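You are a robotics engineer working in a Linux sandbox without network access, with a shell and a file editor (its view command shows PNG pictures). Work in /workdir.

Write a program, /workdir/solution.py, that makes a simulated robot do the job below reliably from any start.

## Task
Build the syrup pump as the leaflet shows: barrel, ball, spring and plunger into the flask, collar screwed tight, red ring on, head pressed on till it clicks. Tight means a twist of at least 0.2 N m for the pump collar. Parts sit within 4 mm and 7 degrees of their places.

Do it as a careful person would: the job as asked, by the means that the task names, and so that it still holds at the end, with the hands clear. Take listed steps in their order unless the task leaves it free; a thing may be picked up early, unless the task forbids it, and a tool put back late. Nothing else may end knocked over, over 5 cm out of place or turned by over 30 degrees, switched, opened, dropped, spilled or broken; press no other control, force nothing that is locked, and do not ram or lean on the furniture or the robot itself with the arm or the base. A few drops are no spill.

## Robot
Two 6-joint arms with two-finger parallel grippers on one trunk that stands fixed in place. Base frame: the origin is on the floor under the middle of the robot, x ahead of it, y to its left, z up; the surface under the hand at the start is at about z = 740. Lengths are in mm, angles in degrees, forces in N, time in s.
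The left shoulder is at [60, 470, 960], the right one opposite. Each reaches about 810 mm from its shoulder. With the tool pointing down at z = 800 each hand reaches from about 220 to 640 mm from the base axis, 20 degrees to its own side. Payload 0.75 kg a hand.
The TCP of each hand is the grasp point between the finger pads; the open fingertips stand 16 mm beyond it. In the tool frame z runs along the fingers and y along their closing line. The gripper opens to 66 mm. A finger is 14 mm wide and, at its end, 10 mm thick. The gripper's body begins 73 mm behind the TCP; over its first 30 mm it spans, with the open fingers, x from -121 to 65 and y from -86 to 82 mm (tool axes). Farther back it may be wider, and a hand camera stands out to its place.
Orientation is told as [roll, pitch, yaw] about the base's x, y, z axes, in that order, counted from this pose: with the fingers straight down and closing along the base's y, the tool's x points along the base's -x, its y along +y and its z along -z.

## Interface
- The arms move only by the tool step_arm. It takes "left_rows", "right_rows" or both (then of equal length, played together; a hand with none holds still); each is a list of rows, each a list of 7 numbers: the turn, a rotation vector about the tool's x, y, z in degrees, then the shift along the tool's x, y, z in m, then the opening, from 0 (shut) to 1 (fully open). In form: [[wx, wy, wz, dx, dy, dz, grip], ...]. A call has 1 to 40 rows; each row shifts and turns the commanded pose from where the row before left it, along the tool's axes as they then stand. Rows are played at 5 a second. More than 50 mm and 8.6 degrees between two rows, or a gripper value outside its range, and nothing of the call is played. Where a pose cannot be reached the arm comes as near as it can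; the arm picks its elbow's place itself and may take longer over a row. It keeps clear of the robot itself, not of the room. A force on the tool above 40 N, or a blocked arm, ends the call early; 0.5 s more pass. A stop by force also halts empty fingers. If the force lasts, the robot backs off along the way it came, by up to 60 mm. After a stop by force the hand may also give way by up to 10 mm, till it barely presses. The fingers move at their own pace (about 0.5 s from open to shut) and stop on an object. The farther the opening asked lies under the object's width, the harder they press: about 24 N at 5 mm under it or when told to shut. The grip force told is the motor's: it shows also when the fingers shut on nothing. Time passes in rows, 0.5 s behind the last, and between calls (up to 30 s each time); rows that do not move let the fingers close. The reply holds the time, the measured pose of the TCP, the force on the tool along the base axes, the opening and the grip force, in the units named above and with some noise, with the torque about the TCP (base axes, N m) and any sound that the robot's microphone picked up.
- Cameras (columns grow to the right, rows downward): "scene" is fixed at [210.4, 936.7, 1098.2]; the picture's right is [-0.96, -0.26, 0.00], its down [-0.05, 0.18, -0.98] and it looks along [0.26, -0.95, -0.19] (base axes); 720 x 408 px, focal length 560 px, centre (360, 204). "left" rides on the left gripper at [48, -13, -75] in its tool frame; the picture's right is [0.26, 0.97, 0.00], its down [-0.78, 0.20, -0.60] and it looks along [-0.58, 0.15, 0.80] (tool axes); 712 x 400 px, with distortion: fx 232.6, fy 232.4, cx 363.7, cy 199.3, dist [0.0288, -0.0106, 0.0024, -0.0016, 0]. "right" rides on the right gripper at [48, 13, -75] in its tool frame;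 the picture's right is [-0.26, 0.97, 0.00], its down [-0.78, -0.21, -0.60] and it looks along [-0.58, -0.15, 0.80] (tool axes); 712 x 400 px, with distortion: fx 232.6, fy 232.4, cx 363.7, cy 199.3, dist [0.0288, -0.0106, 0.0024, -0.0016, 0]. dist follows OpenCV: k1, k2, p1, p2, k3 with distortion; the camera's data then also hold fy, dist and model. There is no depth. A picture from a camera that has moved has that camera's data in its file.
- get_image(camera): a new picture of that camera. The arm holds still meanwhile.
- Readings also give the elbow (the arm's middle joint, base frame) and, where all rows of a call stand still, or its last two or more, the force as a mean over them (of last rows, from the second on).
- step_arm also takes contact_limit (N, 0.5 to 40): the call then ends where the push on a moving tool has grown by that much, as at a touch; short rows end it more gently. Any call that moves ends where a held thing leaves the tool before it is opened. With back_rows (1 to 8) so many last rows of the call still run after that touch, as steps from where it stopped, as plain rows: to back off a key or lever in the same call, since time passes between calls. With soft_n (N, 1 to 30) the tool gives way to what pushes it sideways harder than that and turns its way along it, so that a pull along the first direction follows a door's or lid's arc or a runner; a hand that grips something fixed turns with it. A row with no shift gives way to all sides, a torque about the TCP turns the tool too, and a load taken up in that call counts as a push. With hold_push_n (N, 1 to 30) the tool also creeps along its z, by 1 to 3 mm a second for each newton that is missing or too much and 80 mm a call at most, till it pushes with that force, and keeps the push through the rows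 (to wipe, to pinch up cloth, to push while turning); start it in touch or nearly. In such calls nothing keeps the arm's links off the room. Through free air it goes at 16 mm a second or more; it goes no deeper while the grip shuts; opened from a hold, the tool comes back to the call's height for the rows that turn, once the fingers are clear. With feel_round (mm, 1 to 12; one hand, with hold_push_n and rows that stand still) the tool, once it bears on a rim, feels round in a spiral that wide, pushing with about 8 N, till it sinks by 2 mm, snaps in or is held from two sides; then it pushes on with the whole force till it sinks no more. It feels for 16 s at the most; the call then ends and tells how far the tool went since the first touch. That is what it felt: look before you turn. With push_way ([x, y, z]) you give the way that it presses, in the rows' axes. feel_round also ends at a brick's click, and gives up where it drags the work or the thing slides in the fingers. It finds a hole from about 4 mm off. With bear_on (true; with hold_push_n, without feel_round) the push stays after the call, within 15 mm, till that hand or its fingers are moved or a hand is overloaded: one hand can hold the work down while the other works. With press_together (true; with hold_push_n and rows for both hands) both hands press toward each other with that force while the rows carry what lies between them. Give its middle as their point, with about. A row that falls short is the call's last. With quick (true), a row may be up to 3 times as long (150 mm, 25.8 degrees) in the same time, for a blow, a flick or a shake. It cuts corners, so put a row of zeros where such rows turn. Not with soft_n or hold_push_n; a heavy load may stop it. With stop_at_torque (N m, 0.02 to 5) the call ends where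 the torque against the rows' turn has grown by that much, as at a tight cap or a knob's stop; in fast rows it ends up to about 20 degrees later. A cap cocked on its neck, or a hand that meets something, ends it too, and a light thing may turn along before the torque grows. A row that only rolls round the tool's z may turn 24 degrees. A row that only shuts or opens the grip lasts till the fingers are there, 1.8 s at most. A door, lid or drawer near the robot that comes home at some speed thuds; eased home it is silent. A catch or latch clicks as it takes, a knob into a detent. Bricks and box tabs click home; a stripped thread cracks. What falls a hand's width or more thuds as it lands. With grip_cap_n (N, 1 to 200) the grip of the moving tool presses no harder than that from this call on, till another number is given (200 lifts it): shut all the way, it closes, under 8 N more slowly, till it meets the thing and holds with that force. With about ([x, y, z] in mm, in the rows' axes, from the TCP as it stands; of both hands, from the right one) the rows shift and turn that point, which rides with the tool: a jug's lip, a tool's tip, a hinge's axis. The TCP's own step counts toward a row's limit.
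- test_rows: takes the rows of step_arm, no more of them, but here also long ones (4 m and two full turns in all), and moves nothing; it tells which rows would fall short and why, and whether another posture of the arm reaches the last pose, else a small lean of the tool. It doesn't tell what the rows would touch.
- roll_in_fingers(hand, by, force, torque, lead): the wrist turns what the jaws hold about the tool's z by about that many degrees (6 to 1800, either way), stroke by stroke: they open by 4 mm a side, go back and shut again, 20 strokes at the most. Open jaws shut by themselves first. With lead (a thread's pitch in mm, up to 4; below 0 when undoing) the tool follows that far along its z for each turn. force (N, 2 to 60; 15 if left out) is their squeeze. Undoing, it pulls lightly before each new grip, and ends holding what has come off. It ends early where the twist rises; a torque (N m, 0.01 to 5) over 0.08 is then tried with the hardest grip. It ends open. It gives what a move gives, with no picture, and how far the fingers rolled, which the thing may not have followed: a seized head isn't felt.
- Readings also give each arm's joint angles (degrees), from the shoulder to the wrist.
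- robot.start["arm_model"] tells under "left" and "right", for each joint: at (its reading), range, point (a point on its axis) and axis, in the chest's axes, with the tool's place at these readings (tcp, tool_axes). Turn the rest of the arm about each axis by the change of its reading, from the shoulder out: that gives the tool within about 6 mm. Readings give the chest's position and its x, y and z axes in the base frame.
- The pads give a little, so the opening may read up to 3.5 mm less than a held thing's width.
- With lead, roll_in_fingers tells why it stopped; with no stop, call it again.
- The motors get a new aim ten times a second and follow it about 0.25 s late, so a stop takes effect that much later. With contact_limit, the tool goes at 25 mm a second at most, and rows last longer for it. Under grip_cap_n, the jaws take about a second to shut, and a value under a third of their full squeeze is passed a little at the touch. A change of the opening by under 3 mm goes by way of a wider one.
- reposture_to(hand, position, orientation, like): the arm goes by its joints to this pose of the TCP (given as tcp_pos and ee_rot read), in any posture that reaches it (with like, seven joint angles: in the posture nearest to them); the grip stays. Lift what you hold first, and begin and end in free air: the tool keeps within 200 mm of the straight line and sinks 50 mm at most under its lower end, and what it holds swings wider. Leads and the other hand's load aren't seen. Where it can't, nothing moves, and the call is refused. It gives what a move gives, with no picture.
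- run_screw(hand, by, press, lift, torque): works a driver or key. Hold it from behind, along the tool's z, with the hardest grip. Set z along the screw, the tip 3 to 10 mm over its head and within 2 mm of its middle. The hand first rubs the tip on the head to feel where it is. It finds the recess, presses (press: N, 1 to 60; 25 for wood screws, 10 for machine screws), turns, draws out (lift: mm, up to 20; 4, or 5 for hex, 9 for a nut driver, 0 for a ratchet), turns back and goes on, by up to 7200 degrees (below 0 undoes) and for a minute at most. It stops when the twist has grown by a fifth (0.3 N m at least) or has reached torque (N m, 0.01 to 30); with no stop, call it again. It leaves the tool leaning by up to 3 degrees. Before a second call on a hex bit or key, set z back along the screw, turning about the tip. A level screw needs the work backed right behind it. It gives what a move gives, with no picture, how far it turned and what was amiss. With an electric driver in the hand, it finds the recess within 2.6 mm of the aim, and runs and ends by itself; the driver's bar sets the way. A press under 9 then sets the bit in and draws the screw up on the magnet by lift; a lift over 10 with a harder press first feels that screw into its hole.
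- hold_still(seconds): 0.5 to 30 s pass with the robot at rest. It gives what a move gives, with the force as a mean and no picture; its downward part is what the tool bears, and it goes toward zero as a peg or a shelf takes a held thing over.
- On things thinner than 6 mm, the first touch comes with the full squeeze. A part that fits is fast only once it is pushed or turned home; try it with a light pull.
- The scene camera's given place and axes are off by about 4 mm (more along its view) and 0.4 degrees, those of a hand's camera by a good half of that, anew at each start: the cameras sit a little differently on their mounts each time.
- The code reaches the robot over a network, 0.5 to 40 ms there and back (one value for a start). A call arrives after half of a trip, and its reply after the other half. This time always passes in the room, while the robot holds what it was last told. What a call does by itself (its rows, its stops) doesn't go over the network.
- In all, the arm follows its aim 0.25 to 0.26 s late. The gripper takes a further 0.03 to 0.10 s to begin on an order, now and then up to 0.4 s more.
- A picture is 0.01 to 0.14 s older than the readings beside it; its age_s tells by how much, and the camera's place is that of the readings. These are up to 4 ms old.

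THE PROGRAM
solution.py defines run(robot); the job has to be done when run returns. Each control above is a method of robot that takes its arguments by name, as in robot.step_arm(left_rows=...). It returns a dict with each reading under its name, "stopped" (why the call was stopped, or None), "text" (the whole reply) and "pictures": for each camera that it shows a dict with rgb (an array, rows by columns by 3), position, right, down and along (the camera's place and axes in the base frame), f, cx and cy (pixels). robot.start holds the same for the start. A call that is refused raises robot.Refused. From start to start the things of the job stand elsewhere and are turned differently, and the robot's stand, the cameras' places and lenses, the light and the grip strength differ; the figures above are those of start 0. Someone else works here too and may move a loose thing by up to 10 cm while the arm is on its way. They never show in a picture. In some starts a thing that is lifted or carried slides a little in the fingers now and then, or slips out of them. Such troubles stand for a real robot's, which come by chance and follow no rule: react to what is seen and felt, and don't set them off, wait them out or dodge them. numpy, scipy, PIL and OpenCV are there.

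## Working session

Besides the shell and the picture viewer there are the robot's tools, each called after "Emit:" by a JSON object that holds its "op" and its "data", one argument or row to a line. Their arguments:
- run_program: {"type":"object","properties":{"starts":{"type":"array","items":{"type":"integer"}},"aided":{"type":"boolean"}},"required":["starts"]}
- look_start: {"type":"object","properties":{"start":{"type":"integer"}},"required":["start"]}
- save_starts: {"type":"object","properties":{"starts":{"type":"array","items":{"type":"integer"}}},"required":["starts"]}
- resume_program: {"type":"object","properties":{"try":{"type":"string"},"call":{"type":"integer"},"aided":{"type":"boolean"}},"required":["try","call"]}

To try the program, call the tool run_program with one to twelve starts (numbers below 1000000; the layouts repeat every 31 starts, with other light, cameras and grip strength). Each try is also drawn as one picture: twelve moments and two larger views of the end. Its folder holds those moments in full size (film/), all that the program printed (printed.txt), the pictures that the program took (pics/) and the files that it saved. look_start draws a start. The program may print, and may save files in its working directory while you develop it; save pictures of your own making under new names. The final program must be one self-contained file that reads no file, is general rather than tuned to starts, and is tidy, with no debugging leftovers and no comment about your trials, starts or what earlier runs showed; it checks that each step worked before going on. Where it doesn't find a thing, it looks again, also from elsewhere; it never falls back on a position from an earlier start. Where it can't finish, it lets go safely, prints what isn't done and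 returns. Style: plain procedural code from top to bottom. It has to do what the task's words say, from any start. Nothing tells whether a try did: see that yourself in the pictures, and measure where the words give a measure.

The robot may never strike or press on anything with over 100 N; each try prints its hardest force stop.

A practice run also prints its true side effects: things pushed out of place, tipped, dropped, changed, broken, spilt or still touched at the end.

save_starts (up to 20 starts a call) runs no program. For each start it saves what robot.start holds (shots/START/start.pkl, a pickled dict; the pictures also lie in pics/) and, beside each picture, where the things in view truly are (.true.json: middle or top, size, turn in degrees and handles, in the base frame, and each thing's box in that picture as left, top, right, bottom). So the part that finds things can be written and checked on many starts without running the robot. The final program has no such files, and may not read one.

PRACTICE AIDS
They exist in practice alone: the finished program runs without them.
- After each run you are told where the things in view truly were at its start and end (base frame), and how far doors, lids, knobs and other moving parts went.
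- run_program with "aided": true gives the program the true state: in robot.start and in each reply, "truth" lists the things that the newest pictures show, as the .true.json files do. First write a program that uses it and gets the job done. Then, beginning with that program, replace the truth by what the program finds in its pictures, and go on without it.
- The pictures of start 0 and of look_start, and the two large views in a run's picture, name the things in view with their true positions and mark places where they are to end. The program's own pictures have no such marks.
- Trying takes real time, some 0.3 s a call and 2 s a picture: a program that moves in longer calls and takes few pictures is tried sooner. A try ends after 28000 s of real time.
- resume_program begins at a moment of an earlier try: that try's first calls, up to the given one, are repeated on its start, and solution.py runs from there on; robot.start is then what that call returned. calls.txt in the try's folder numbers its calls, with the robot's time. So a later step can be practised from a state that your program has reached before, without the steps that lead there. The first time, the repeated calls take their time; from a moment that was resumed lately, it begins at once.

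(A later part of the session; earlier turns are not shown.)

```bash
cd /workdir; cat src/55_travel.py src/60_grasp.py
```

```text
# ---------------------------------------------------------------- getting about

PARK = np.array([18.0, -12.0, 112.0, 0.0, 81.0, 18.0])


def reachable(hand, pose, margin=0.0):
    """The readings for this pose, or None where the arm can't take it."""
    q = joints_for(hand, *pose)
    return q if joint_margin(q) > margin else None


def posture_cost(q):
    """Low for readings that are far from the joints' limits."""
    return max(14 - joint_margin(q), 0) / 6 + abs(q[3]) / 150 + abs(q[5]) / 150


def load_of(hand):
    """Points, in the tool's axes, on what the hand holds."""
    arm = STATE[hand]
    return surface_points(solids_of(arm["holds"], arm["in_hand"]), 12) if arm["holds"] else None


def is_clear(hand, path, width, solids, load=None, things=6.0, table=4.0):
    for q in path:
        if joint_margin(q) < -3:
            return False
        to_things, to_table = arm_gaps(hand, q, width, solids, load)
        if to_things < things or to_table < table:
            return False
    return True


def plan_way(hand, start, goal, width, solids, load):
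    """The stops of a move by the joints that keeps clear of everything, or None."""
    def leg(a, b):
        path = joint_path(hand, a, b, 14)
        places = np.array([forward(hand, q)[0] for q in path])
        margins = np.min([0.3 * np.linalg.norm(places - place, axis=1) + gap for place, gap in ends], 0)
        return all(is_clear(hand, [q], width, solids, load, margin, margin)
                   for q, margin in zip(path, np.minimum(margins, 22)))

    ends = [(forward(hand, q)[0], min(*arm_gaps(hand, q, width, solids, load), 12) - 4) for q in (start, goal)]
    if ends[1][1] < -3:
        return None
    if leg(start, goal):
        return [goal]
    lifts = [k * np.array([0, -1, bend, 0, 0, 0]) for bend in (0, 0.7, -0.7) for k in (3, 7, 13, 22, 34)]
    outs, backs = ([q] + [q + lift for lift in lifts if leg(q, q + lift)] for q in (start, goal))
    for i, j in sorted(np.ndindex(len(outs), len(backs)),
                       key=lambda pair: abs(outs[pair[0]] - start).sum() + abs(backs[pair[1]] - goal).sum()):
        if leg(outs[i], backs[j]):
            return [outs[i]] * (i > 0) + [backs[j]] + [goal] * (j > 0)
    return None


def travel(hand, goal):
    """Takes the arm through free air to these readings."""
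    arm = STATE[hand]
    if arm["lost"]:
        renew_command(hand)
    stops = plan_way(hand, arm["q"], goal, arm["width"], standing_solids(), load_of(hand))
    if stops is None:
        raise Trouble(f"the {hand} arm finds no clear way")
    legs = zip([arm["q"]] + stops, stops)
    stopped = follow(hand, [q for a, b in legs for q in joint_path(hand, a, b, 25 if arm["holds"] else 35)])
    if not stopped and abs(arm["q"] - goal).max() > 3:
        lose_command(hand)
        stopped = "it fell short"
    if stopped:
        raise Trouble(f"the {hand} arm was stopped on its way: {stopped}")


def park(hand):
    if abs(STATE[hand]["q"] - PARK).max() > 3:
        travel(hand, PARK)


def way_out(hand, tool, width, solids, load=None):
    """The straight shift that best takes the hand from this pose into free air, after the room it has on the way."""
    level = unit(np.cross(UP, tool[1][:, 1]))
    ways = [UP, -tool[1][:, 2]] + [unit(rise * UP + side * level) for rise in (2, 0.8, 0.2) for side in (-1, 1)]
    found = []
    for rank, way in enumerate(ways):
        room = 4.0
        for length in range(7, 100, 7):
            q = reachable(hand, moved(tool, length * way), -1)
            if q is None:
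                break
            gap = min(arm_gaps(hand, q, width, solids, load))
            room = min(room, gap)
            if length > 30 and gap > 12:
                found.append((room - 0.05 * rank, length * way))
                break
        if found and found[-1][0] > 3.5:
            break
    return best_of(found)[0] if found else (-1.0, 15 * UP)


def back_off(hand):
    """Takes the hand straight out from among the things."""
    arm, tool = STATE[hand], tool_pose(hand)
    solids, load = standing_solids(), load_of(hand)
    if min(arm_gaps(hand, arm["q"], arm["width"], solids, load)) < 12:
        move_straight(hand, moved(tool, way_out(hand, tool, arm["width"], solids, load)[1]), 5)


def reach_in(hand, tool, width):
    """Brings the open fingers straight in to this pose."""
    arm = STATE[hand]
    shift = way_out(hand, tool, width, standing_solids())[1]
    if arm["grip"] > width:
        set_grip(hand, width)
    travel(hand, joints_for(hand, *moved(tool, shift)))
    if arm["grip"] < width:
        set_grip(hand, width)
    move_straight(hand, moved(tool, 9 * unit(shift)), 5)
    settle(hand, moved(tool, 9 * unit(shift)), level=1.2, height=3, tries=4)
    move_straight(hand, tool, 2)
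    if np.linalg.norm(settle(hand, tool, level=1.2, tries=3)) > 4.5:
        raise Trouble(f"something is in the way of the {hand} hand")


def two_looks(hand, tool, solids, blockers):
    """Two views of the solids from near this pose of the tool, as full and as far apart as can be."""
    arm, blank = STATE[hand], blank_view(hand)
    middle = np.mean([carry(pose, (0, 0, profile[:, 1].max())) for profile, pose in solids], 0)
    stands = []
    for shift in np.vstack([radius * circle(12) + lift * UP for radius, lift in ((38, 0), (34, 24), (16, 10), (45, 60))]):
        q = reachable(hand, moved(tool, shift), 1)
        if q is not None and is_clear(hand, [q], arm["width"], standing_solids(), load_of(hand), 8, 8):
            view = dict(blank, pose=camera_pose(hand, q))
            stands.append((len(edges_seen(view, solids, blockers)[0]), q, view["pose"][0] - middle))
    if not stands:
        raise Trouble(f"the {hand} hand has no room to look")
    most = best_of(stands)[0][0] + 1
    pairs = [((min(a[0], b[0]) + 0.3 * (a[0] + b[0])) / most + angle_between(a[2], b[2]) / 35, a[1], b[1])
             for a in stands for b in stands]
    views = []
    for q in sorted(best_of(pairs)[0][1:], key=lambda q: -forward(hand, q)[0][2]):
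        travel(hand, q)
        views.append(look(hand))
    return views


def look_from(hand, eye, target):
    """A view of the target with the camera at eye, or None if the arm can't get there."""
    arm, blank = STATE[hand], blank_view(hand)
    camera, options = blank["pose"][0], []
    for angle in range(0, 360, 15):
        for tilt in (-35, -20, 0, 20, 40):
            axes = about_z(angle) @ about_y(180 - tilt)
            way = unit(target - eye) @ axes
            aside = angle_between(way, (0, 0, 55) - camera)
            q = reachable(hand, (eye - axes @ camera, axes), 2) if aside < 22 else None
            if q is not None and sample(blank["free"], project(blank, camera + 200 * way)) > 0.99:
                options.append((aside / 10 + posture_cost(q) + abs(q - arm["q"]).max() / 100, q))
    for _, q in cheapest_first(options):
        if is_clear(hand, [q], arm["width"], standing_solids(), load_of(hand), 12, 12) \
                and plan_way(hand, arm["q"], q, arm["width"], standing_solids(), load_of(hand)):
            travel(hand, q)
            return look(hand)
    return None


# ---------------------------------------------------------------- choosing grips

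# Where on its axis a part may be pinched: the height, its width there and what speaks against it.
PINCHES = {"barrel": ((108, 23.5, 0), (122, 23.5, 0.5), (88, 23.5, 1), (48, 8, 3), (25, 8, 5)),
           "ball": ((6, 12, 0),), "spring": ((22, 15.2, 0), (8, 15.2, 0.3), (15, 15.2, 1.5)),
           "plunger": ((60, 10, 0), (42, 10, 2)), "collar": ((10, 43, 0),), "ring": ((6.5, 22, 0),),
           "head": ((22, 32, 0), (7, 22, 2))}
PAD = np.array([3.0, 0.0, 9.0])

# Heights of a part's lower end over the flask's foot: where it belongs, where it first meets the pump,
# and the span in which it may be let go.
SEAT = {"barrel": 15, "ball": 86, "spring": 99, "plunger": 129, "collar": 136, "ring": 156.3, "head": 190}
ENTRY = {"barrel": 150, "ball": 153, "spring": 153, "plunger": 153, "collar": 203.3, "ring": 203.3, "head": 203.3}
LET_GO = {"barrel": (25, 77), "ball": (151, 161), "spring": (135, 147), "plunger": (131, 141), "collar": (143, 147),
          "ring": (159, 189), "head": (194, 196)}

# The ways to set a part down: which of its own directions points down, and what speaks against it.
SET_DOWN = {"barrel": [((1, 0, -0.065), 0)], "ball": [((0, 0, -1), 0)], "spring": [((0, 0, -1), 0), ((1, 0, 0), 3)],
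            "plunger": [((0, 0, -1), 0), ((1, 0, 0.055), 5)], "collar": [((0, 0, -1), 0), ((1, 0, 0), 7)],
            "ring": [((0, 0, -1), 0), ((1, 0, 0), 7)], "head": [((0, 0, -1), 0), ((0, 1, -0.1), 6), ((0, -1, -0.1), 6)]}
BOTH_REACH = np.array([345.0, 20.0, 0.0])


def resting(name, down, angle):
    """The part's pose with its middle over the origin, lying on a floor at height zero."""
    axes = about_z(angle) @ frame_on(-np.array(down, float)).T
    place = -HEIGHT[name] / 2 * axes[:, 2]
    return np.r_[place[:2], -(SURFACE[name] @ axes[2]).min()], axes


def on_pump(height, angle=0.0):
    return STATE["things"]["flask"][0] + height * UP, about_z(angle)


def pump_solids(but=()):
    """The flask and what shows of the parts already on it."""
    return [solid for name in ["flask"] + STATE["built"] if name in STATE["things"] and name not in but
            for solid in solids_of(name, STATE["things"][name])]


def tool_for(pose, in_hand):
    """The tool's pose that gives the held part this pose."""
    axes = pose[1] @ in_hand[1].T
    return pose[0] - axes @ in_hand[0], axes


def lean_of(in_hand):
    """The angle from the fingers to the held part's axis: 0 as when taken from straight above,
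    more than 0 with the camera on the upper side."""
    axis = in_hand[1][:, 2]
    return np.degrees(np.arctan2(axis[0], -axis[2]))


def ways_held(name, in_hand):
    """The poses in the hand that come to the same for this part; a round part's x points away from the hand."""
    if name == "head":
        return [in_hand]
    ways, axis = [], in_hand[1][:, 2]
    if name == "ball":
        uprights = [about_y(-lean) @ -UP for lean in (0, -12, 12, -24, 24)]
    else:
        uprights = [axis, -axis] if name in ("spring", "ring") else [axis]
    for z in uprights:
        x = unit(np.cross([0, 1, 0], z))
        x = x if x[2] >= 0 else -x
        ways.append((middle_of(name, in_hand) - HEIGHT[name] / 2 * z, np.column_stack([x, np.cross(z, x), z])))
    return ways


def let_go_height(name, in_hand, width):
    """How low the part can be brought before the fingers come too near the pump; None if that is too high."""
    points, radii = (np.concatenate(part) for part in zip(*[hand_points("left", width + more) for more in (0, 12)]))
    for height in np.arange(LET_GO[name][0], LET_GO[name][1] + 1, 2):
        if gap_to(pump_solids(), carry(tool_for(on_pump(height), in_hand), points), radii, 3) > 1.8:
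            return height
    return None


def way_onto_pump(name, in_hand, width, margin):
    """How the left hand best brings the part on: (cost, pose in the hand, heading, height to let go), or None."""
    options = []
    for way in ways_held(name, in_hand):
        height = let_go_height(name, way, width) if -52 < lean_of(way) < 125 else None
        for angle in range(0, 360, 15) if height else ():
            path = [reachable("left", tool_for(on_pump(z, angle), way), margin) for z in (height, ENTRY[name] + 16)]
            if path[0] is not None and path[1] is not None and abs(path[0] - path[1]).max() < 60:
                cost = max(map(posture_cost, path)) + (abs(lean_of(way)) / 25 if name != "barrel" else 0)
                options.append((cost, way, angle, height, path))
    others = standing_solids(but=["flask", name] + STATE["built"])
    for *plan, path in cheapest_first(options)[:20]:
        if is_clear("left", path, width + 12, others, None, 2 + margin, 2 + margin) \
                and is_clear("left", path, width + 12, pump_solids(), None, 1, 1):
            return plan
    return None


def ways_down(name, in_hand):
    """The ways to set the held part down, each as (cost, pose in the hand, which of its directions points down)."""
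    ways = []
    for way in ways_held(name, in_hand):
        for down, cost in SET_DOWN[name]:
            tool = tool_for(resting(name, down, 0), way)
            tilt, points = angle_between(tool[1][:, 2], -UP), carry(tool, hand_points("left", 40)[0])
            if tilt < 56 and points[:, 2].min() > -4 and points[2 * len(FINGER_POINTS):, 2].min() > 5:
                ways.append((cost + tilt / 15 + 6 * abs(tool[1][2, 1]), way, down))
    return ways


def grip_options(hand, name, pose, pinch):
    """Tool poses within reach that would pinch the part across its axis, each after its cost."""
    height, width, against = pinch
    axis, centre = pose[1][:, 2], carry(pose, (0, 0, height))
    level = unit(np.cross(UP, axis) + 1e-6 * heading(bearing(centre - shoulder(hand)) + 90))
    tips = [(x, side * (width / 2 + 8), 17) for x in (-1, 9) for side in (-1, 1)]
    options = []
    for around in range(0, 360, 10):
        across = turn(around * axis) @ level
        if abs(across[2]) > 0.55:
            continue
        down = unit(across[2] * across - UP)
        for tilt in range(-60, 61, 5):
            along = turn(tilt * across) @ down
            axes = np.column_stack([np.cross(across, along), across, along])
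            place = centre - axes @ PAD
            short = max(2.0 - floor_distance(carry((place, axes), tips)).min(), 0) / -along[2]
            q = reachable(hand, (place - short * along, axes)) if short < 5.6 else None
            if q is not None:
                cost = against + abs(tilt) / 12 + 8 * abs(across[2]) + short / 3 + posture_cost(q)
                options.append((cost, (place - short * along, axes)))
    return options


def grip_gap(hand, name, pose, tool, width, opening):
    """The room that a grip, and the way straight down to it, leave to other things; -99 if it can't be done."""
    others, own, gaps = standing_solids(but=(name,)), solids_of(name, pose), []
    for lift, apart in ((0, opening), (0, width), (12, opening), (24, opening), (40, opening)):
        q = reachable(hand, moved(tool, lift * UP), -1)
        if q is None:
            return -99
        to_things, to_table = arm_gaps(hand, q, apart, others)
        points, radii = arm_points(hand, q, apart)
        body_to_table = (floor_distance(points) - radii)[2 * len(FINGER_POINTS):].min()
        if to_table < 1 or to_things < -2 or body_to_table < 3 or gap_to(own, points, radii, 4) < min((apart - width) / 2 - 1, 3):
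            return -99
        gaps.append(min(to_things, 2 * body_to_table))
    return min(gaps)


def cost_onward(hand, name, in_hand, width, detour):
    """What it still takes to get a part held like this onto the pump; detour is the cost of setting it down first."""
    plan = way_onto_pump(name, in_hand, width, 5) if hand == "left" else None
    return plan[0] if plan else detour + min([way[0] for way in ways_down(name, in_hand)], default=np.inf)


def choose_grip(name, pose, detour, like=None):
    """The best grip on the part, or None. With like, an earlier choice, one near to that is preferred."""
    options = []
    for hand in HANDS if detour < np.inf else ("left",):
        for pinch in PINCHES[name]:
            for cost, tool in grip_options(hand, name, pose, pinch):
                if like:
                    cost += 2 * (hand != like["hand"]) + min(np.linalg.norm(turn_of(tool[1].T @ like["tool"][1])) / 12, 2)
                options.append((cost + (detour if hand == "right" else 0), cost, hand, tool, pinch))
    best, onward = {"cost": np.inf}, {}
    for least, cost, hand, tool, (height, width, _) in cheapest_first(options):
        if least >= best["cost"]:
            break
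        in_hand = relative(tool, pose)
        key = hand, height, round(lean_of(in_hand) / 5), round(in_hand[1][1, 0] * 4) * (name == "head")
        if key not in onward:
            onward[key] = cost_onward(hand, name, in_hand, width, detour)
        for opening, narrow in ((width + 9, 2), (min(width + 16, FULL_OPEN), 0)):
            gap = grip_gap(hand, name, pose, tool, width, opening) if cost + onward[key] < best["cost"] else -99
            if gap == -99:
                break
            total = cost + onward[key] + narrow + max(14 - gap, 0) / 2.5 + 8 * max(2.5 - gap, 0)
            if total < best["cost"]:
                best = {"cost": total, "hand": hand, "tool": tool, "pinch": (height, width), "opening": opening, "gap": gap}
    return best if best["cost"] < np.inf else None


def free_spots():
    """Places on the table and the board with room round them, each after its cost."""
    spots = BOTH_REACH + shifts_within((105, 165, 0), 15) + [30, 0, 0]
    spots[:, 2] = floor_under(spots)
    room = np.min([distance_to(solid, spots + 5 * UP) for solid in standing_solids()], 0)
    costs = np.linalg.norm((spots - BOTH_REACH)[:, :2], axis=1) / 50 + np.maximum(75 - room, 0) / 12
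    return cheapest_first([(cost, spot) for cost, spot in zip(costs, spots) if abs(past_board_edge(spot)) > 18])


def choose_place(hand):
    """Where the hand best sets its part down for the left hand to take: (the part's pose, its pose in the hand)."""
    arm = STATE[hand]
    name, width, spots, options = arm["holds"], arm["pinch"][1], free_spots()[:60], []
    for cost, way, down in ways_down(name, arm["in_hand"]):
        for angle in range(0, 360, 20):
            rest = resting(name, down, angle)
            for more, spot in spots:
                q = reachable(hand, tool_for(moved(rest, spot), way), 2)
                if q is not None:
                    options.append((cost + more + posture_cost(q), moved(rest, spot), way))
    found = []
    for cost, pose, way in cheapest_first(options):
        points = carry(pose, SURFACE[name][::20])
        edge = past_board_edge(points)
        alike = any(np.linalg.norm(pose[0] - other[0]) < 40 and np.trace(pose[1].T @ other[1]) > 2 for _, other, _ in found)
        if not alike and (edge.max() < -5 or edge.min() > 12) and gap_to(standing_solids(), points) > 20 \
                and grip_gap(hand, name, moved(pose, 5 * UP), moved(tool_for(pose, way), 5 * UP), width, width + 12) > 6:
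            grip = choose_grip(name, pose, np.inf)
            found.append((cost + (grip["cost"] if grip else 30), pose, way))
            if len(found) > 5 or grip and grip["cost"] < 4:
                break
    if not found:
        raise Trouble(f"there is no place to set the {name} down")
    return cheapest_first(found)[0][1:]
```

```bash
cd /workdir; cat src/65_find.py src/66_search.py
```

```text
# ---------------------------------------------------------------- finding things

SEARCH_CENTRE, SEARCH_REACH = np.array([485.0, -10.0, 0.0]), np.array([275.0, 440.0, 0.0])
CELL = 2.0

# The ways in which a part may lie: which of its own directions points down, and how many headings are tried.
RESTS = {"barrel": [((1, 0, -0.065), 48)], "ball": [((0, 0, -1), 1)],
         "spring": [((0, 0, -1), 1), ((1, 0, 0), 15)], "plunger": [((1, 0, 0.055), 36)],
         "collar": [((0, 0, -1), 1), ((0, 0, 1), 1), ((1, 0, 0), 9)], "ring": [((0, 0, -1), 1), ((1, 0, 0), 9)],
         "head": [((0, 0, -1), 24), ((0, 0, 1), 24), ((0.2, 0.96, -0.2), 24), ((0.2, -0.96, -0.2), 24)]}
LIKELY = 0.22


def on_sheet(across, up):
    return np.multiply.outer(across, [0, 1, 0]) + np.multiply.outer(up, LEAFLET_SLOPE)


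def find_leaflet(views):
    """Finds the leaflet by its drawing of the pump from above, and its heading by its ruled lines."""
    x, y, _ = circle(20).T
    round_about = np.vstack([on_sheet(-y, x)] * 2)
    middle = on_sheet(-100, 56)
    disc = np.vstack([on_sheet(radius * x, radius * y) for radius in (31, 13.5)])
    spot, shifts = np.array([620, 90, TABLE_Z + middle[2]]), shifts_within((180, 330, 0), 3)
    scores = agreement(views, lambda view: (spot + disc, round_about), shifts, 2)
    if scores.max() < 0.22:
        return None
    across, up = np.meshgrid(np.arange(-190, 200, 10), [7, 16, 103, 190, 277, 308])
    points = np.vstack([disc + middle, on_sheet(across.ravel(), up.ravel())])
    tangents = np.vstack([round_about, on_sheet(np.ones(up.size), np.zeros(up.size))])
    spot, shifts, tries = spot + shifts[scores.argmax()], shifts_within((6, 6, 0), 2), []
    for angle in np.arange(-20, 21):
        pose = spot - about_z(angle) @ middle, about_z(angle)
        scores = agreement(views, lambda view: (carry(pose, points), tangents @ pose[1].T), shifts, 2)
        tries.append((scores.max(), moved(pose, shifts[scores.argmax()])))
    return best_of(tries)[0][1]


def upright_places(name, views, centre, reach):
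    """The few places at which the pictures best show the edges of this thing standing upright."""
    found = []
    for tile in shifts_within(reach + 40, 80) + [*centre[:2], TABLE_Z]:
        score, shift = best_shift(views, solids_of(name, (tile, np.eye(3))), shifts_within((40, 40, 0), 5), 3.5)
        found.append((score, tile + shift))
    return [place for _, place in best_of(found, 6)]


def find_flask(views, centre, reach):
    """The place at which the pictures show the flask, or None."""
    tries = []
    for place in upright_places("flask", views, centre, reach):
        score, shift = best_shift(views, solids_of("flask", (place, np.eye(3))), shifts_within((9, 9, 0), 1.5), 1.2)
        tries.append((score, place + shift))
    score, place = best_of(tries)[0]
    return place if score > 0.2 else None


def open_to_table(view, name):
    """1 where neither the fingers, the leaflet's drawings nor things other than this part are in the way."""
    mask = np.ones_like(free_of_fingers(view))
    sheet = on_sheet(*(grid.ravel() for grid in np.meshgrid(np.linspace(-210, 210, 9), np.linspace(22, 308, 7))))
    blot_out(mask, view, carry(STATE["leaflet"], sheet), view["pose"])
    blot_out_solids(mask, view, standing_solids(but=(name,)), view["pose"])
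    return free_of_fingers(view) * (cv2.erode(mask, np.ones((9, 9))) if name == "spring" else mask)


def seen_from_above(name, views, pictures, grid, share=0.5):
    """What the pictures agree on at each point of the grid, and how many of them show it."""
    values, shown = [], []
    for view, picture in zip(views, pictures):
        pixels = project(view, grid)
        values.append(sample(picture, pixels).reshape(grid.shape[:-1] + (-1,)))
        shown.append(sample(open_to_table(view, name), pixels) > 0.99)
    count = np.sum(shown, 0)
    ranked = np.sort(np.where(np.array(shown)[..., None], values, 99), 0)
    rank = np.maximum(count - 1, 0)[None, ..., None] * share
    fused = sum(np.take_along_axis(ranked, near(rank).astype(int), 0)[0] for near in (np.floor, np.ceil)) / 2
    return np.where(count[..., None] > 0, fused, 1).astype(np.float32), count


def fine_pattern(view):
    """How strongly each spot of the picture is patterned in two directions."""
    across, down = slopes_of(edge_picture(view).mean(2))
    xx, yy, xy = (blur(product, 2.5) for product in (across * across, down * down, across * down))
    return np.sqrt(np.maximum((xx + yy) / 2 - np.hypot((xx - yy) / 2, xy), 0))


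def clues(name, views, grid):
    """From 0 to 1, how much each point of the grid looks like this part."""
    taken = (leaflet_distance(grid.reshape(-1, 3)) < 0).reshape(grid.shape[:2]).astype(np.uint8)
    for solid in standing_solids(but=(name,)):
        fill_hull(taken, (surface_points([solid], 4) - grid[0, 0])[:, 1::-1] / CELL, 1)
    if name == "spring":
        pattern, count = seen_from_above(name, views, [fine_pattern(view) for view in views], grid, 0.4)
        clue, taken = 1.6 * pattern[..., 0] / (pattern[..., 0] + 0.012) - 0.3, cv2.dilate(taken, np.ones((5, 5)))
    else:
        colours, count = seen_from_above(name, views, [whitened(view) for view in views], grid)
        red, green, blue = np.moveaxis(colours, -1, 0)
        if name == "ring":
            clue = ((red - green) / (red + green + 0.1) - 0.15) / 0.2
        elif name == "ball":
            clue = ((blue - red) / (blue + red + 0.1) - 0.2) / 0.2
        elif name in ("collar", "head"):
            clue = (0.42 - colours.max(-1)) / 0.12
        else:
            disc = cv2.getStructuringElement(cv2.MORPH_ELLIPSE, (17, 17))
            lighter = np.min([cv2.morphologyEx(blur(red + lift * (past_board_edge(grid) < 0), 0.8), cv2.MORPH_TOPHAT, disc)
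                              for lift in (0, 0.38)], 0)
            clue = 1.4 * lighter / (lighter + 0.1) - 0.1
    return (np.clip(clue, 0, 1) * np.minimum(count / min(len(views), 2), 1) * (taken == 0)).astype(np.float32)


def footprint(name, pose):
    """A filter that answers to the part's shape from above."""
    cells = np.round(carry(pose, SURFACE[name])[:, :2] / CELL).astype(int)
    half = abs(cells).max() + 6
    inside = np.zeros((2 * half + 1,) * 2, np.uint8)
    inside[tuple((cells + half).T)] = 1
    rim = cv2.dilate(inside, np.ones((11, 11))) - cv2.dilate(inside, np.ones((5, 5)))
    return (inside / inside.sum() - 0.6 * rim / rim.sum()).astype(np.float32)


def rests_of(name):
    return [resting(name, down, 360 * k / count) for down, count in RESTS[name] for k in range(count)]


def is_ruled_out(name, pose):
    """Whether two close looks have already missed the part at this place."""
    return sum(other == name and np.linalg.norm(place - middle_of(name, pose)) < 20 for other, place in STATE["ruled_out"]) > 1


def candidates(name, views, centre, reach):
    """Poses at which the part may lie, each after how well it answers to the clues."""
    grid = (shifts_within(reach, CELL) + [*centre[:2], 0]).reshape(2 * int(reach[0] / CELL) + 1, -1, 3)
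    grid[..., 2] = floor_under(grid)
    found, maps = [], {}
    for pose in rests_of(name):
        height = 5 * round(middle_of(name, pose)[2] / 5)
        if height not in maps:
            maps[height] = clues(name, views, grid + height * UP)
        answer = cv2.filter2D(maps[height], -1, footprint(name, pose), borderType=cv2.BORDER_CONSTANT)
        apart = int(HEIGHT[name] / 6) + 6
        for _ in range(4):
            i, j = np.unravel_index(answer.argmax(), answer.shape)
            found.append((float(answer[i, j]), moved(pose, grid[i, j])))
            answer[max(i - apart, 0):i + apart + 1, max(j - apart, 0):j + apart + 1] = -1
    kept = []
    for answer, pose in best_of(found, 400):
        alike = sum(np.linalg.norm(other[0] - pose[0]) < 25 and other[1][2] @ pose[1][2] > 0.9 for _, other in kept)
        if answer > 0.15 and alike < 2 and len(kept) < 60 and not is_ruled_out(name, pose):
            kept.append((answer, pose))
    if name == "plunger":
        kept += [(0.6, (np.r_[place[:2], floor_under(place)], np.eye(3)))
                 for place in upright_places(name, views, centre, reach)]
    return kept


def variations(name, pose):
    """Other ways in which the part may lie at the same place."""
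    middle = middle_of(name, pose)
    poses = [moved(rest, np.r_[middle[:2], floor_under(middle)]) for rest in rests_of(name)]
    if abs(past_board_edge(middle)) < 25 and name not in ("ball", "spring"):
        poses += [nudged(pose, np.r_[0, 0, 0, tilt * heading(angle)], HEIGHT[name] / 2)
                  for tilt in ((5,) if name == "barrel" else (18, 36)) for angle in range(0, 360, 45)]
    return poses


def clearest(name, pose, views, count=6):
    """The views that show most of the part."""
    points = carry(pose, SURFACE[name][::len(SURFACE[name]) // 40])
    shown = [sample(free_of_fingers(view), project(view, points)).sum() / np.linalg.norm(view["pose"][0] - pose[0])
             * (1 - 0.9 * hidden_by(solids_of("flask", STATE["things"]["flask"])[0], points, view["pose"][0]).mean())
             for view in views]
    return [views[k] for k in np.argsort(shown)[::-1][:count] if shown[k] > 0]


def likeness(name, pose, views, blockers):
    """How well the pictures bear out the part at this pose; over LIKELY they do."""
    score = best_shift(views, solids_of(name, pose), np.zeros((1, 3)), 1.2, blockers)[0]
    return 1.4 * score if name == "spring" else score


def refine(name, pose, views):
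    """Fits a loose part to the pictures. Returns its likeness and its pose."""
    blockers = standing_solids(but=(name,))
    if name == "spring":
        pose = moved(pose, best_shift(views, solids_of(name, pose), shifts_within((2, 2, 1), 1), 1.2, blockers)[1])
        spread, reaches = [1, 1, 1, 0.5, 0.5, 6], (2, 1.5)
    else:
        spread, reaches = [5, 5, 3] + [0.01 if name == "ball" else 12] * 3, (4, 3, 3, 2, 1.5)
    x, _, _ = fit_pose(views, lambda x: solids_of(name, nudged(pose, x, HEIGHT[name] / 2)), spread, reaches, None, blockers, 0.6)
    pose = nudged(pose, x, HEIGHT[name] / 2)
    return likeness(name, pose, views, blockers), pose


def best_fit(name, guesses, views, slack=6, sigma=2):
    """Tries guesses (credit, pose) against the pictures. Returns the best as (likeness + credit, credit, pose)."""
    blockers, tried = standing_solids(but=(name,)), []
    for credit, pose in guesses:
        chosen = clearest(name, pose, views)
        if chosen and gap_to(blockers[len(HOLDERS):], middle_of(name, pose)[None]) > 2:
            score, shift = best_shift(chosen, solids_of(name, pose), shifts_within((slack, slack, 2), 2), sigma, blockers)
            tried.append((score + credit, credit, moved(pose, shift), chosen))
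    fits = [(-1, 0, None)]
    for _, credit, pose, chosen in best_of(tried, 4):
        score, pose = refine(name, pose, chosen)
        fits.append((score + credit, credit, pose))
    return best_of(fits)[0]


def find_part(name, views, centre, reach):
    """The pose at which the pictures show this part, or None."""
    guesses = [(0.3 * answer, pose) for answer, pose in candidates(name, views, centre, reach)]
    score, credit, pose = best_fit(name, guesses, views)
    if pose is not None:
        others = best_fit(name, [(credit, other) for other in variations(name, pose)], views, 8)
        score, credit, pose = best_of([(score, credit, pose), others])[0]
    return pose if score > (0.26 if name == "spring" else 0.38) else None


# ---------------------------------------------------------------- looking round

LOOKOUTS = {"left": [[70, -3, 121, -42, 52, 99], [55, 32, 59, 8, 95, 40], [63, 36, 50, 0, 80, 60],
                     [54, 45, 39, -15, 71, 28], [42, 3, 110, 43, 49, -58], [2, 6, 107, 46, 63, -73],
                     [22, -2, 105, 8, 71, -84], [40, 5, 106, -27, 45, -24]],
            "right": [[60, -25, 134, -40, 62, 18], [36, 16, 91, 17, 52, 76], [57, 33, 63, -24, 82, 91],
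                      [57, 51, 31, -25, 78, 61], [46, 41, 37, 3, 98, 7], [42, 29, 67, -16, 106, -69],
                      [25, 6, 109, 52, 41, -45], [22, 4, 107, 31, 39, -20]]}
OTHER_LOOKOUTS = ([7, -9, 0, 0, 0, 0], [-7, -9, 0, 0, 0, 0])


def tour(hand, offset):
    """Views of the table from the hand's lookouts, with this offset to the joints."""
    arm, views = STATE[hand], []
    if not arm["holds"]:
        set_grip(hand, 0)
    for q in np.add(LOOKOUTS[hand], offset, dtype=float):
        if is_clear(hand, [q], arm["width"], standing_solids(), load_of(hand), 15, 15):
            travel(hand, q)
            views.append(look(hand))
    return views


def survey(offset):
    views = []
    for hand in HANDS:
        park(OTHER[hand])
        views += tour(hand, offset)
    park("right")
    return views


def views_round(place, radius, height):
    """Views of a place from those sides that the nearer arm can reach."""
    hand = min(HANDS, key=lambda hand: np.linalg.norm(place - shoulder(hand)))
    park(OTHER[hand])
    set_grip(hand, FULL_OPEN)
    inward = bearing(shoulder(hand) - place)
    views = [look_from(hand, place + radius * heading(inward + angle) + height * UP, place)
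             for angle in (-150, -95, -35, 35, 95, 150)]
    return [view for view in views if view]


def on_floor(name, pose):
    """The pose made upright if it nearly is, and set on the floor if it is near to it."""
    axis = pose[1][:, 2]
    upright = UP if axis[2] > 0 else -UP
    if angle_between(axis, upright) < 7:
        pose = nudged(pose, np.r_[0, 0, 0, np.degrees(np.cross(axis, upright))], HEIGHT[name] / 2)
    gap = floor_distance(carry(pose, SURFACE[name])).min()
    return moved(pose, -gap * UP) if gap < 20 else pose


def first_look():
    """Calibrates arms and cameras, and finds the board, the leaflet, the flask and the parts."""
    views, open_fingers = [], {hand: [make_view(hand, STATE[hand]["first picture"])] for hand in HANDS}
    for hand in HANDS:
        park(hand)
        renew_command(hand)
    for hand in HANDS:
        views += tour(hand, 0)
        for width in (30, FULL_OPEN):
            set_grip(hand, width)
            open_fingers[hand].append(look(hand))
        calibrate_mount(hand, open_fingers[hand])
        park(hand)
    for offset in (None,) + OTHER_LOOKOUTS:
        views += survey(offset) if offset else []
        if calibrate_joints(views):
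            STATE["leaflet"], flask = find_leaflet(views), find_flask(views, SEARCH_CENTRE, SEARCH_REACH)
            if STATE["leaflet"] is not None and flask is not None:
                break
    else:
        raise Hopeless("the board, the leaflet or the flask is not to be seen")
    STATE["things"]["flask"] = flask, np.eye(3)
    for name in ("ring", "ball", "collar", "head", "barrel", "plunger", "spring"):
        pose = find_part(name, views, SEARCH_CENTRE, SEARCH_REACH)
        if pose is not None:
            STATE["things"][name] = on_floor(name, pose)


def search(name):
    """Looks for a part round the place where it was last, then all over the table, then behind the flask."""
    near = np.array([135.0, 135.0, 0.0])
    for where in ("last place", 0, "flask", *OTHER_LOOKOUTS):
        if where == "last place" and name not in STATE["last place"]:
            continue
        if where in ("last place", "flask"):
            centre = STATE["last place"][name] if where == "last place" else STATE["things"]["flask"][0]
            centre = np.r_[centre[:2], TABLE_Z]
            views, reach = views_round(centre, 120, 250), near
        else:
            views, centre, reach = survey(where), SEARCH_CENTRE, SEARCH_REACH + [30, 60, 0]
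        pose = find_part(name, views, centre, reach) if views else None
        if pose is not None:
            STATE["things"][name] = on_floor(name, pose)
            return
    raise Hopeless(f"the {name} is not to be found")


def lose_sight_of(name, place):
    STATE["things"].pop(name, None)
    STATE["last place"][name] = place


def shift_pump(shift):
    for name in ["flask"] + STATE["built"] + STATE["unchecked"]:
        if name in STATE["things"]:
            STATE["things"][name] = moved(STATE["things"][name], shift)


def sight_part(name, views):
    """Fits a loose part and its neighbours to close views. Returns the part's pose as these views have it."""
    things = STATE["things"]
    guesses = [(0.03, things[name])] + [(0, pose) for pose in variations(name, things[name])]
    score, credit, pose = best_fit(name, guesses, views, 14, 3.5)
    if score - credit < LIKELY:
        STATE["ruled_out"].append((name, middle_of(name, things[name])))
        lose_sight_of(name, middle_of(name, things[name]))
        raise Trouble(f"the {name} is not where it was")
    things[name] = on_floor(name, pose)
    for other in set(things) - {name, "flask", *STATE["built"]}:
        if gap_to(solids_of(other, things[other]), carry(pose, SURFACE[name][::20]), 0, 50) < 50:
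            score, _, fitted = best_fit(other, [(0, things[other])], views, 6, 3.5)
            if score > 1.5 * LIKELY:
                things[other] = on_floor(other, fitted)
    if gap_to(pump_solids(), carry(pose, SURFACE[name][::20]), 0, 50) < 50:
        score, shift = best_shift(views, pump_solids(), shifts_within((6, 6, 0), 1), 2, toll=0.005)
        if score > LIKELY:
            shift_pump(shift)
    return moved(things[name], middle_of(name, pose) - middle_of(name, things[name]))


def sight_load(hand, views):
    """Fits the held part's pose in the hand to these views."""
    arm = STATE[hand]
    name, height = arm["holds"], arm["pinch"][0]
    own = [{**{key: view[key] for key in ("hand", "rgb", "width", "lens")}, "pose": camera_in_tool(hand), "load": [],
            "white": whitened(view)} for view in views]
    tries = []
    for lean in range(-24, 25, 3) if name != "ball" else (0,):
        pose = nudged(arm["in_hand"], [0, 0, 0, 0, lean, 0], height)
        score, shift = best_shift(own, solids_of(name, pose), shifts_within((10, 0, 10), 1), 2.5, toll=0.006)
        tries.append((score - 0.002 * abs(lean), moved(pose, shift)))
    pose = best_of(tries)[0][1]
    spread = {"ball": [1.5, 0.7, 1.5, 0.01, 0.01, 0.01], "spring": [0.5, 0.3, 0.5, 0.5, 1, 0.5]}.get(name, [1.5, 0.7, 1.5, 1, 3, 1])
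    x = fit_pose(own, lambda x: solids_of(name, nudged(pose, x, height)), spread, (4, 3, 2, 1.5), looseness=0.1)[0]
    arm["in_hand"] = nudged(pose, x, height)
    for view in views:
        view["load"] = solids_of(name, arm["in_hand"])
        del view["free"]
    return likeness(name, arm["in_hand"], own, ())


def sight_pump(views):
    """Moves the pump to where these views show its top, and finds how its stem leans. Returns whether they show it."""
    things = STATE["things"]
    loose = [solid for name in STATE["unchecked"] for solid in solids_of(name, things[name])]
    shift = best_shift(views, pump_solids(), shifts_within((14, 14, 4), 2), 3.5, loose, 0.002)[1]
    top = [(profile, moved(pose, shift)) for profile, pose in pump_solids(but=("flask",)) or pump_solids()]
    hiding = [(profile, moved(pose, shift)) for profile, pose in loose + pump_solids()[:bool(STATE["built"])]]
    x = fit_pose(views, lambda x: [(profile, moved(pose, x)) for profile, pose in top], [2, 2, 2], (5, 3, 2, 1.5, 1.5),
                 None, hiding, 0.1)[0]
    if best_shift(views, [(profile, moved(pose, x)) for profile, pose in top], np.zeros((1, 3)), 1.2, hiding)[0] < 0.16:
        return False
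    shift_pump(shift + x)
    if "plunger" in STATE["built"] and "head" not in things.keys() & {*STATE["built"], *STATE["unchecked"]}:
        stem = things["plunger"]
        x = fit_pose(views, lambda x: solids_of("plunger", nudged(stem, np.r_[x, 0], 0)), [0.5, 0.5, 1, 2, 2],
                     (4, 3, 2, 1.5), None, standing_solids(but=("plunger",)), 0.1)[0]
        things["plunger"] = nudged(stem, np.r_[x, 0], 0)
    return True


def look_at_pump(tool):
    """Has two looks at the pump from near this pose of the left hand; seeks the pump anew if it isn't there."""
    things = STATE["things"]
    wanted = [name for name in STATE["built"] + STATE["unchecked"] if name in things] or ["flask"]
    views = two_looks("left", tool, [solid for name in wanted for solid in solids_of(name, things[name])],
                      standing_solids(but=wanted))
    if STATE["left"]["holds"]:
        sight_load("left", views)
    if sight_pump(views):
        return views
    STATE["label"] = None
    for offset in OTHER_LOOKOUTS:
        place = find_flask(survey(offset), SEARCH_CENTRE, SEARCH_REACH)
        if place is not None:
            shift_pump(place - things["flask"][0])
            raise Trouble("the flask was not where it had been")
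    raise Hopeless("the flask is not to be found")


def sight_on_pump(name, views):
    """Fits a part that should be on the pump. Returns whether the views show it, and its pose."""
    pose, blockers, tries = STATE["things"][name], standing_solids(but=(name,)), []
    for angle in range(0, 360, 10 if name == "head" else 360):
        guess = pose[0], about_z(angle) @ frame_on(UP) if name != "head" else about_z(angle) @ pose[1]
        score, shift = best_shift(views, solids_of(name, guess), shifts_within((3, 3, 15), 1.5), 3, blockers, 0.004)
        tries.append((score, moved(guess, shift)))
    score, pose = refine(name, best_of(tries)[0][1], views)
    return score > 0.18, pose


def ball_is_in():
    """Looks straight down the barrel for the blue of the ball."""
    mouth = on_pump(ENTRY["ball"])
    set_grip("left", FULL_OPEN)
    for height in (110, 135, 160):
        view = look_from("left", mouth[0] + height * UP, mouth[0])
        if view:
            outside = np.ones(view["rgb"].shape[:2], np.float32)
            blot_out(outside, view, carry(mouth, 12 * circle(16)), view["pose"])
            red, _, blue = np.moveaxis(blur(whitened(view), 1), -1, 0)
            if ((blue > 1.6 * red + 0.02) & (outside == 0)).sum() > 30:
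                return True
    return False


def label_votes(view):
    """For each heading round the flask, how much this view speaks for (above 0) or against the label's brown band."""
    flask = STATE["things"]["flask"]
    flask = moved(flask, best_shift([view], solids_of("flask", flask), shifts_within((6, 6, 0), 0.5), 1.5, toll=0.004)[1])
    points = carry(flask, 47.5 * circle(360) + np.arange(68, 90, 3)[:, None, None] * UP)
    pixels = project(view, points)
    red, _, blue = np.moveaxis(sample(blur(whitened(view), 0.7), pixels), -1, 0)
    brown = np.clip((((red - blue) / (red + blue + 0.05)).max(0) - 0.17) / 0.08, -1, 1)
    facing = (unit(view["pose"][0] - points[3]) * circle(360)).sum(1)
    return brown * np.maximum(facing - 0.15, 0) * (sample(free_of_fingers(view), pixels) > 0.99).all(0)


def find_label():
    """The heading of the flask's label."""
    middle = on_pump(78)[0]
    set_grip("left", FULL_OPEN)
    votes, side = np.zeros(360), bearing(shoulder("left") - middle)
    for _ in range(7):
        eyes = [middle + radius * heading(side + aside) + height * UP
                for aside in (0, 20, -20, 40, -40, 60, -60, 85, -85) for radius, height in ((170, 150), (130, 170), (100, 190))]
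        view = next(filter(None, (look_from("left", eye, middle) for eye in eyes)), None)
        if view:
            votes += label_votes(view)
        within = 89 * ndimage.uniform_filter1d(votes, 89, mode="wrap")
        label = (within + 0.01 * ndimage.gaussian_filter1d(within, 30, mode="wrap")).argmax()
        if within[label] > 5 and abs(wrap(label - side)) < 15:
            return label
        side = label
    raise Trouble("the label is not to be seen")
```

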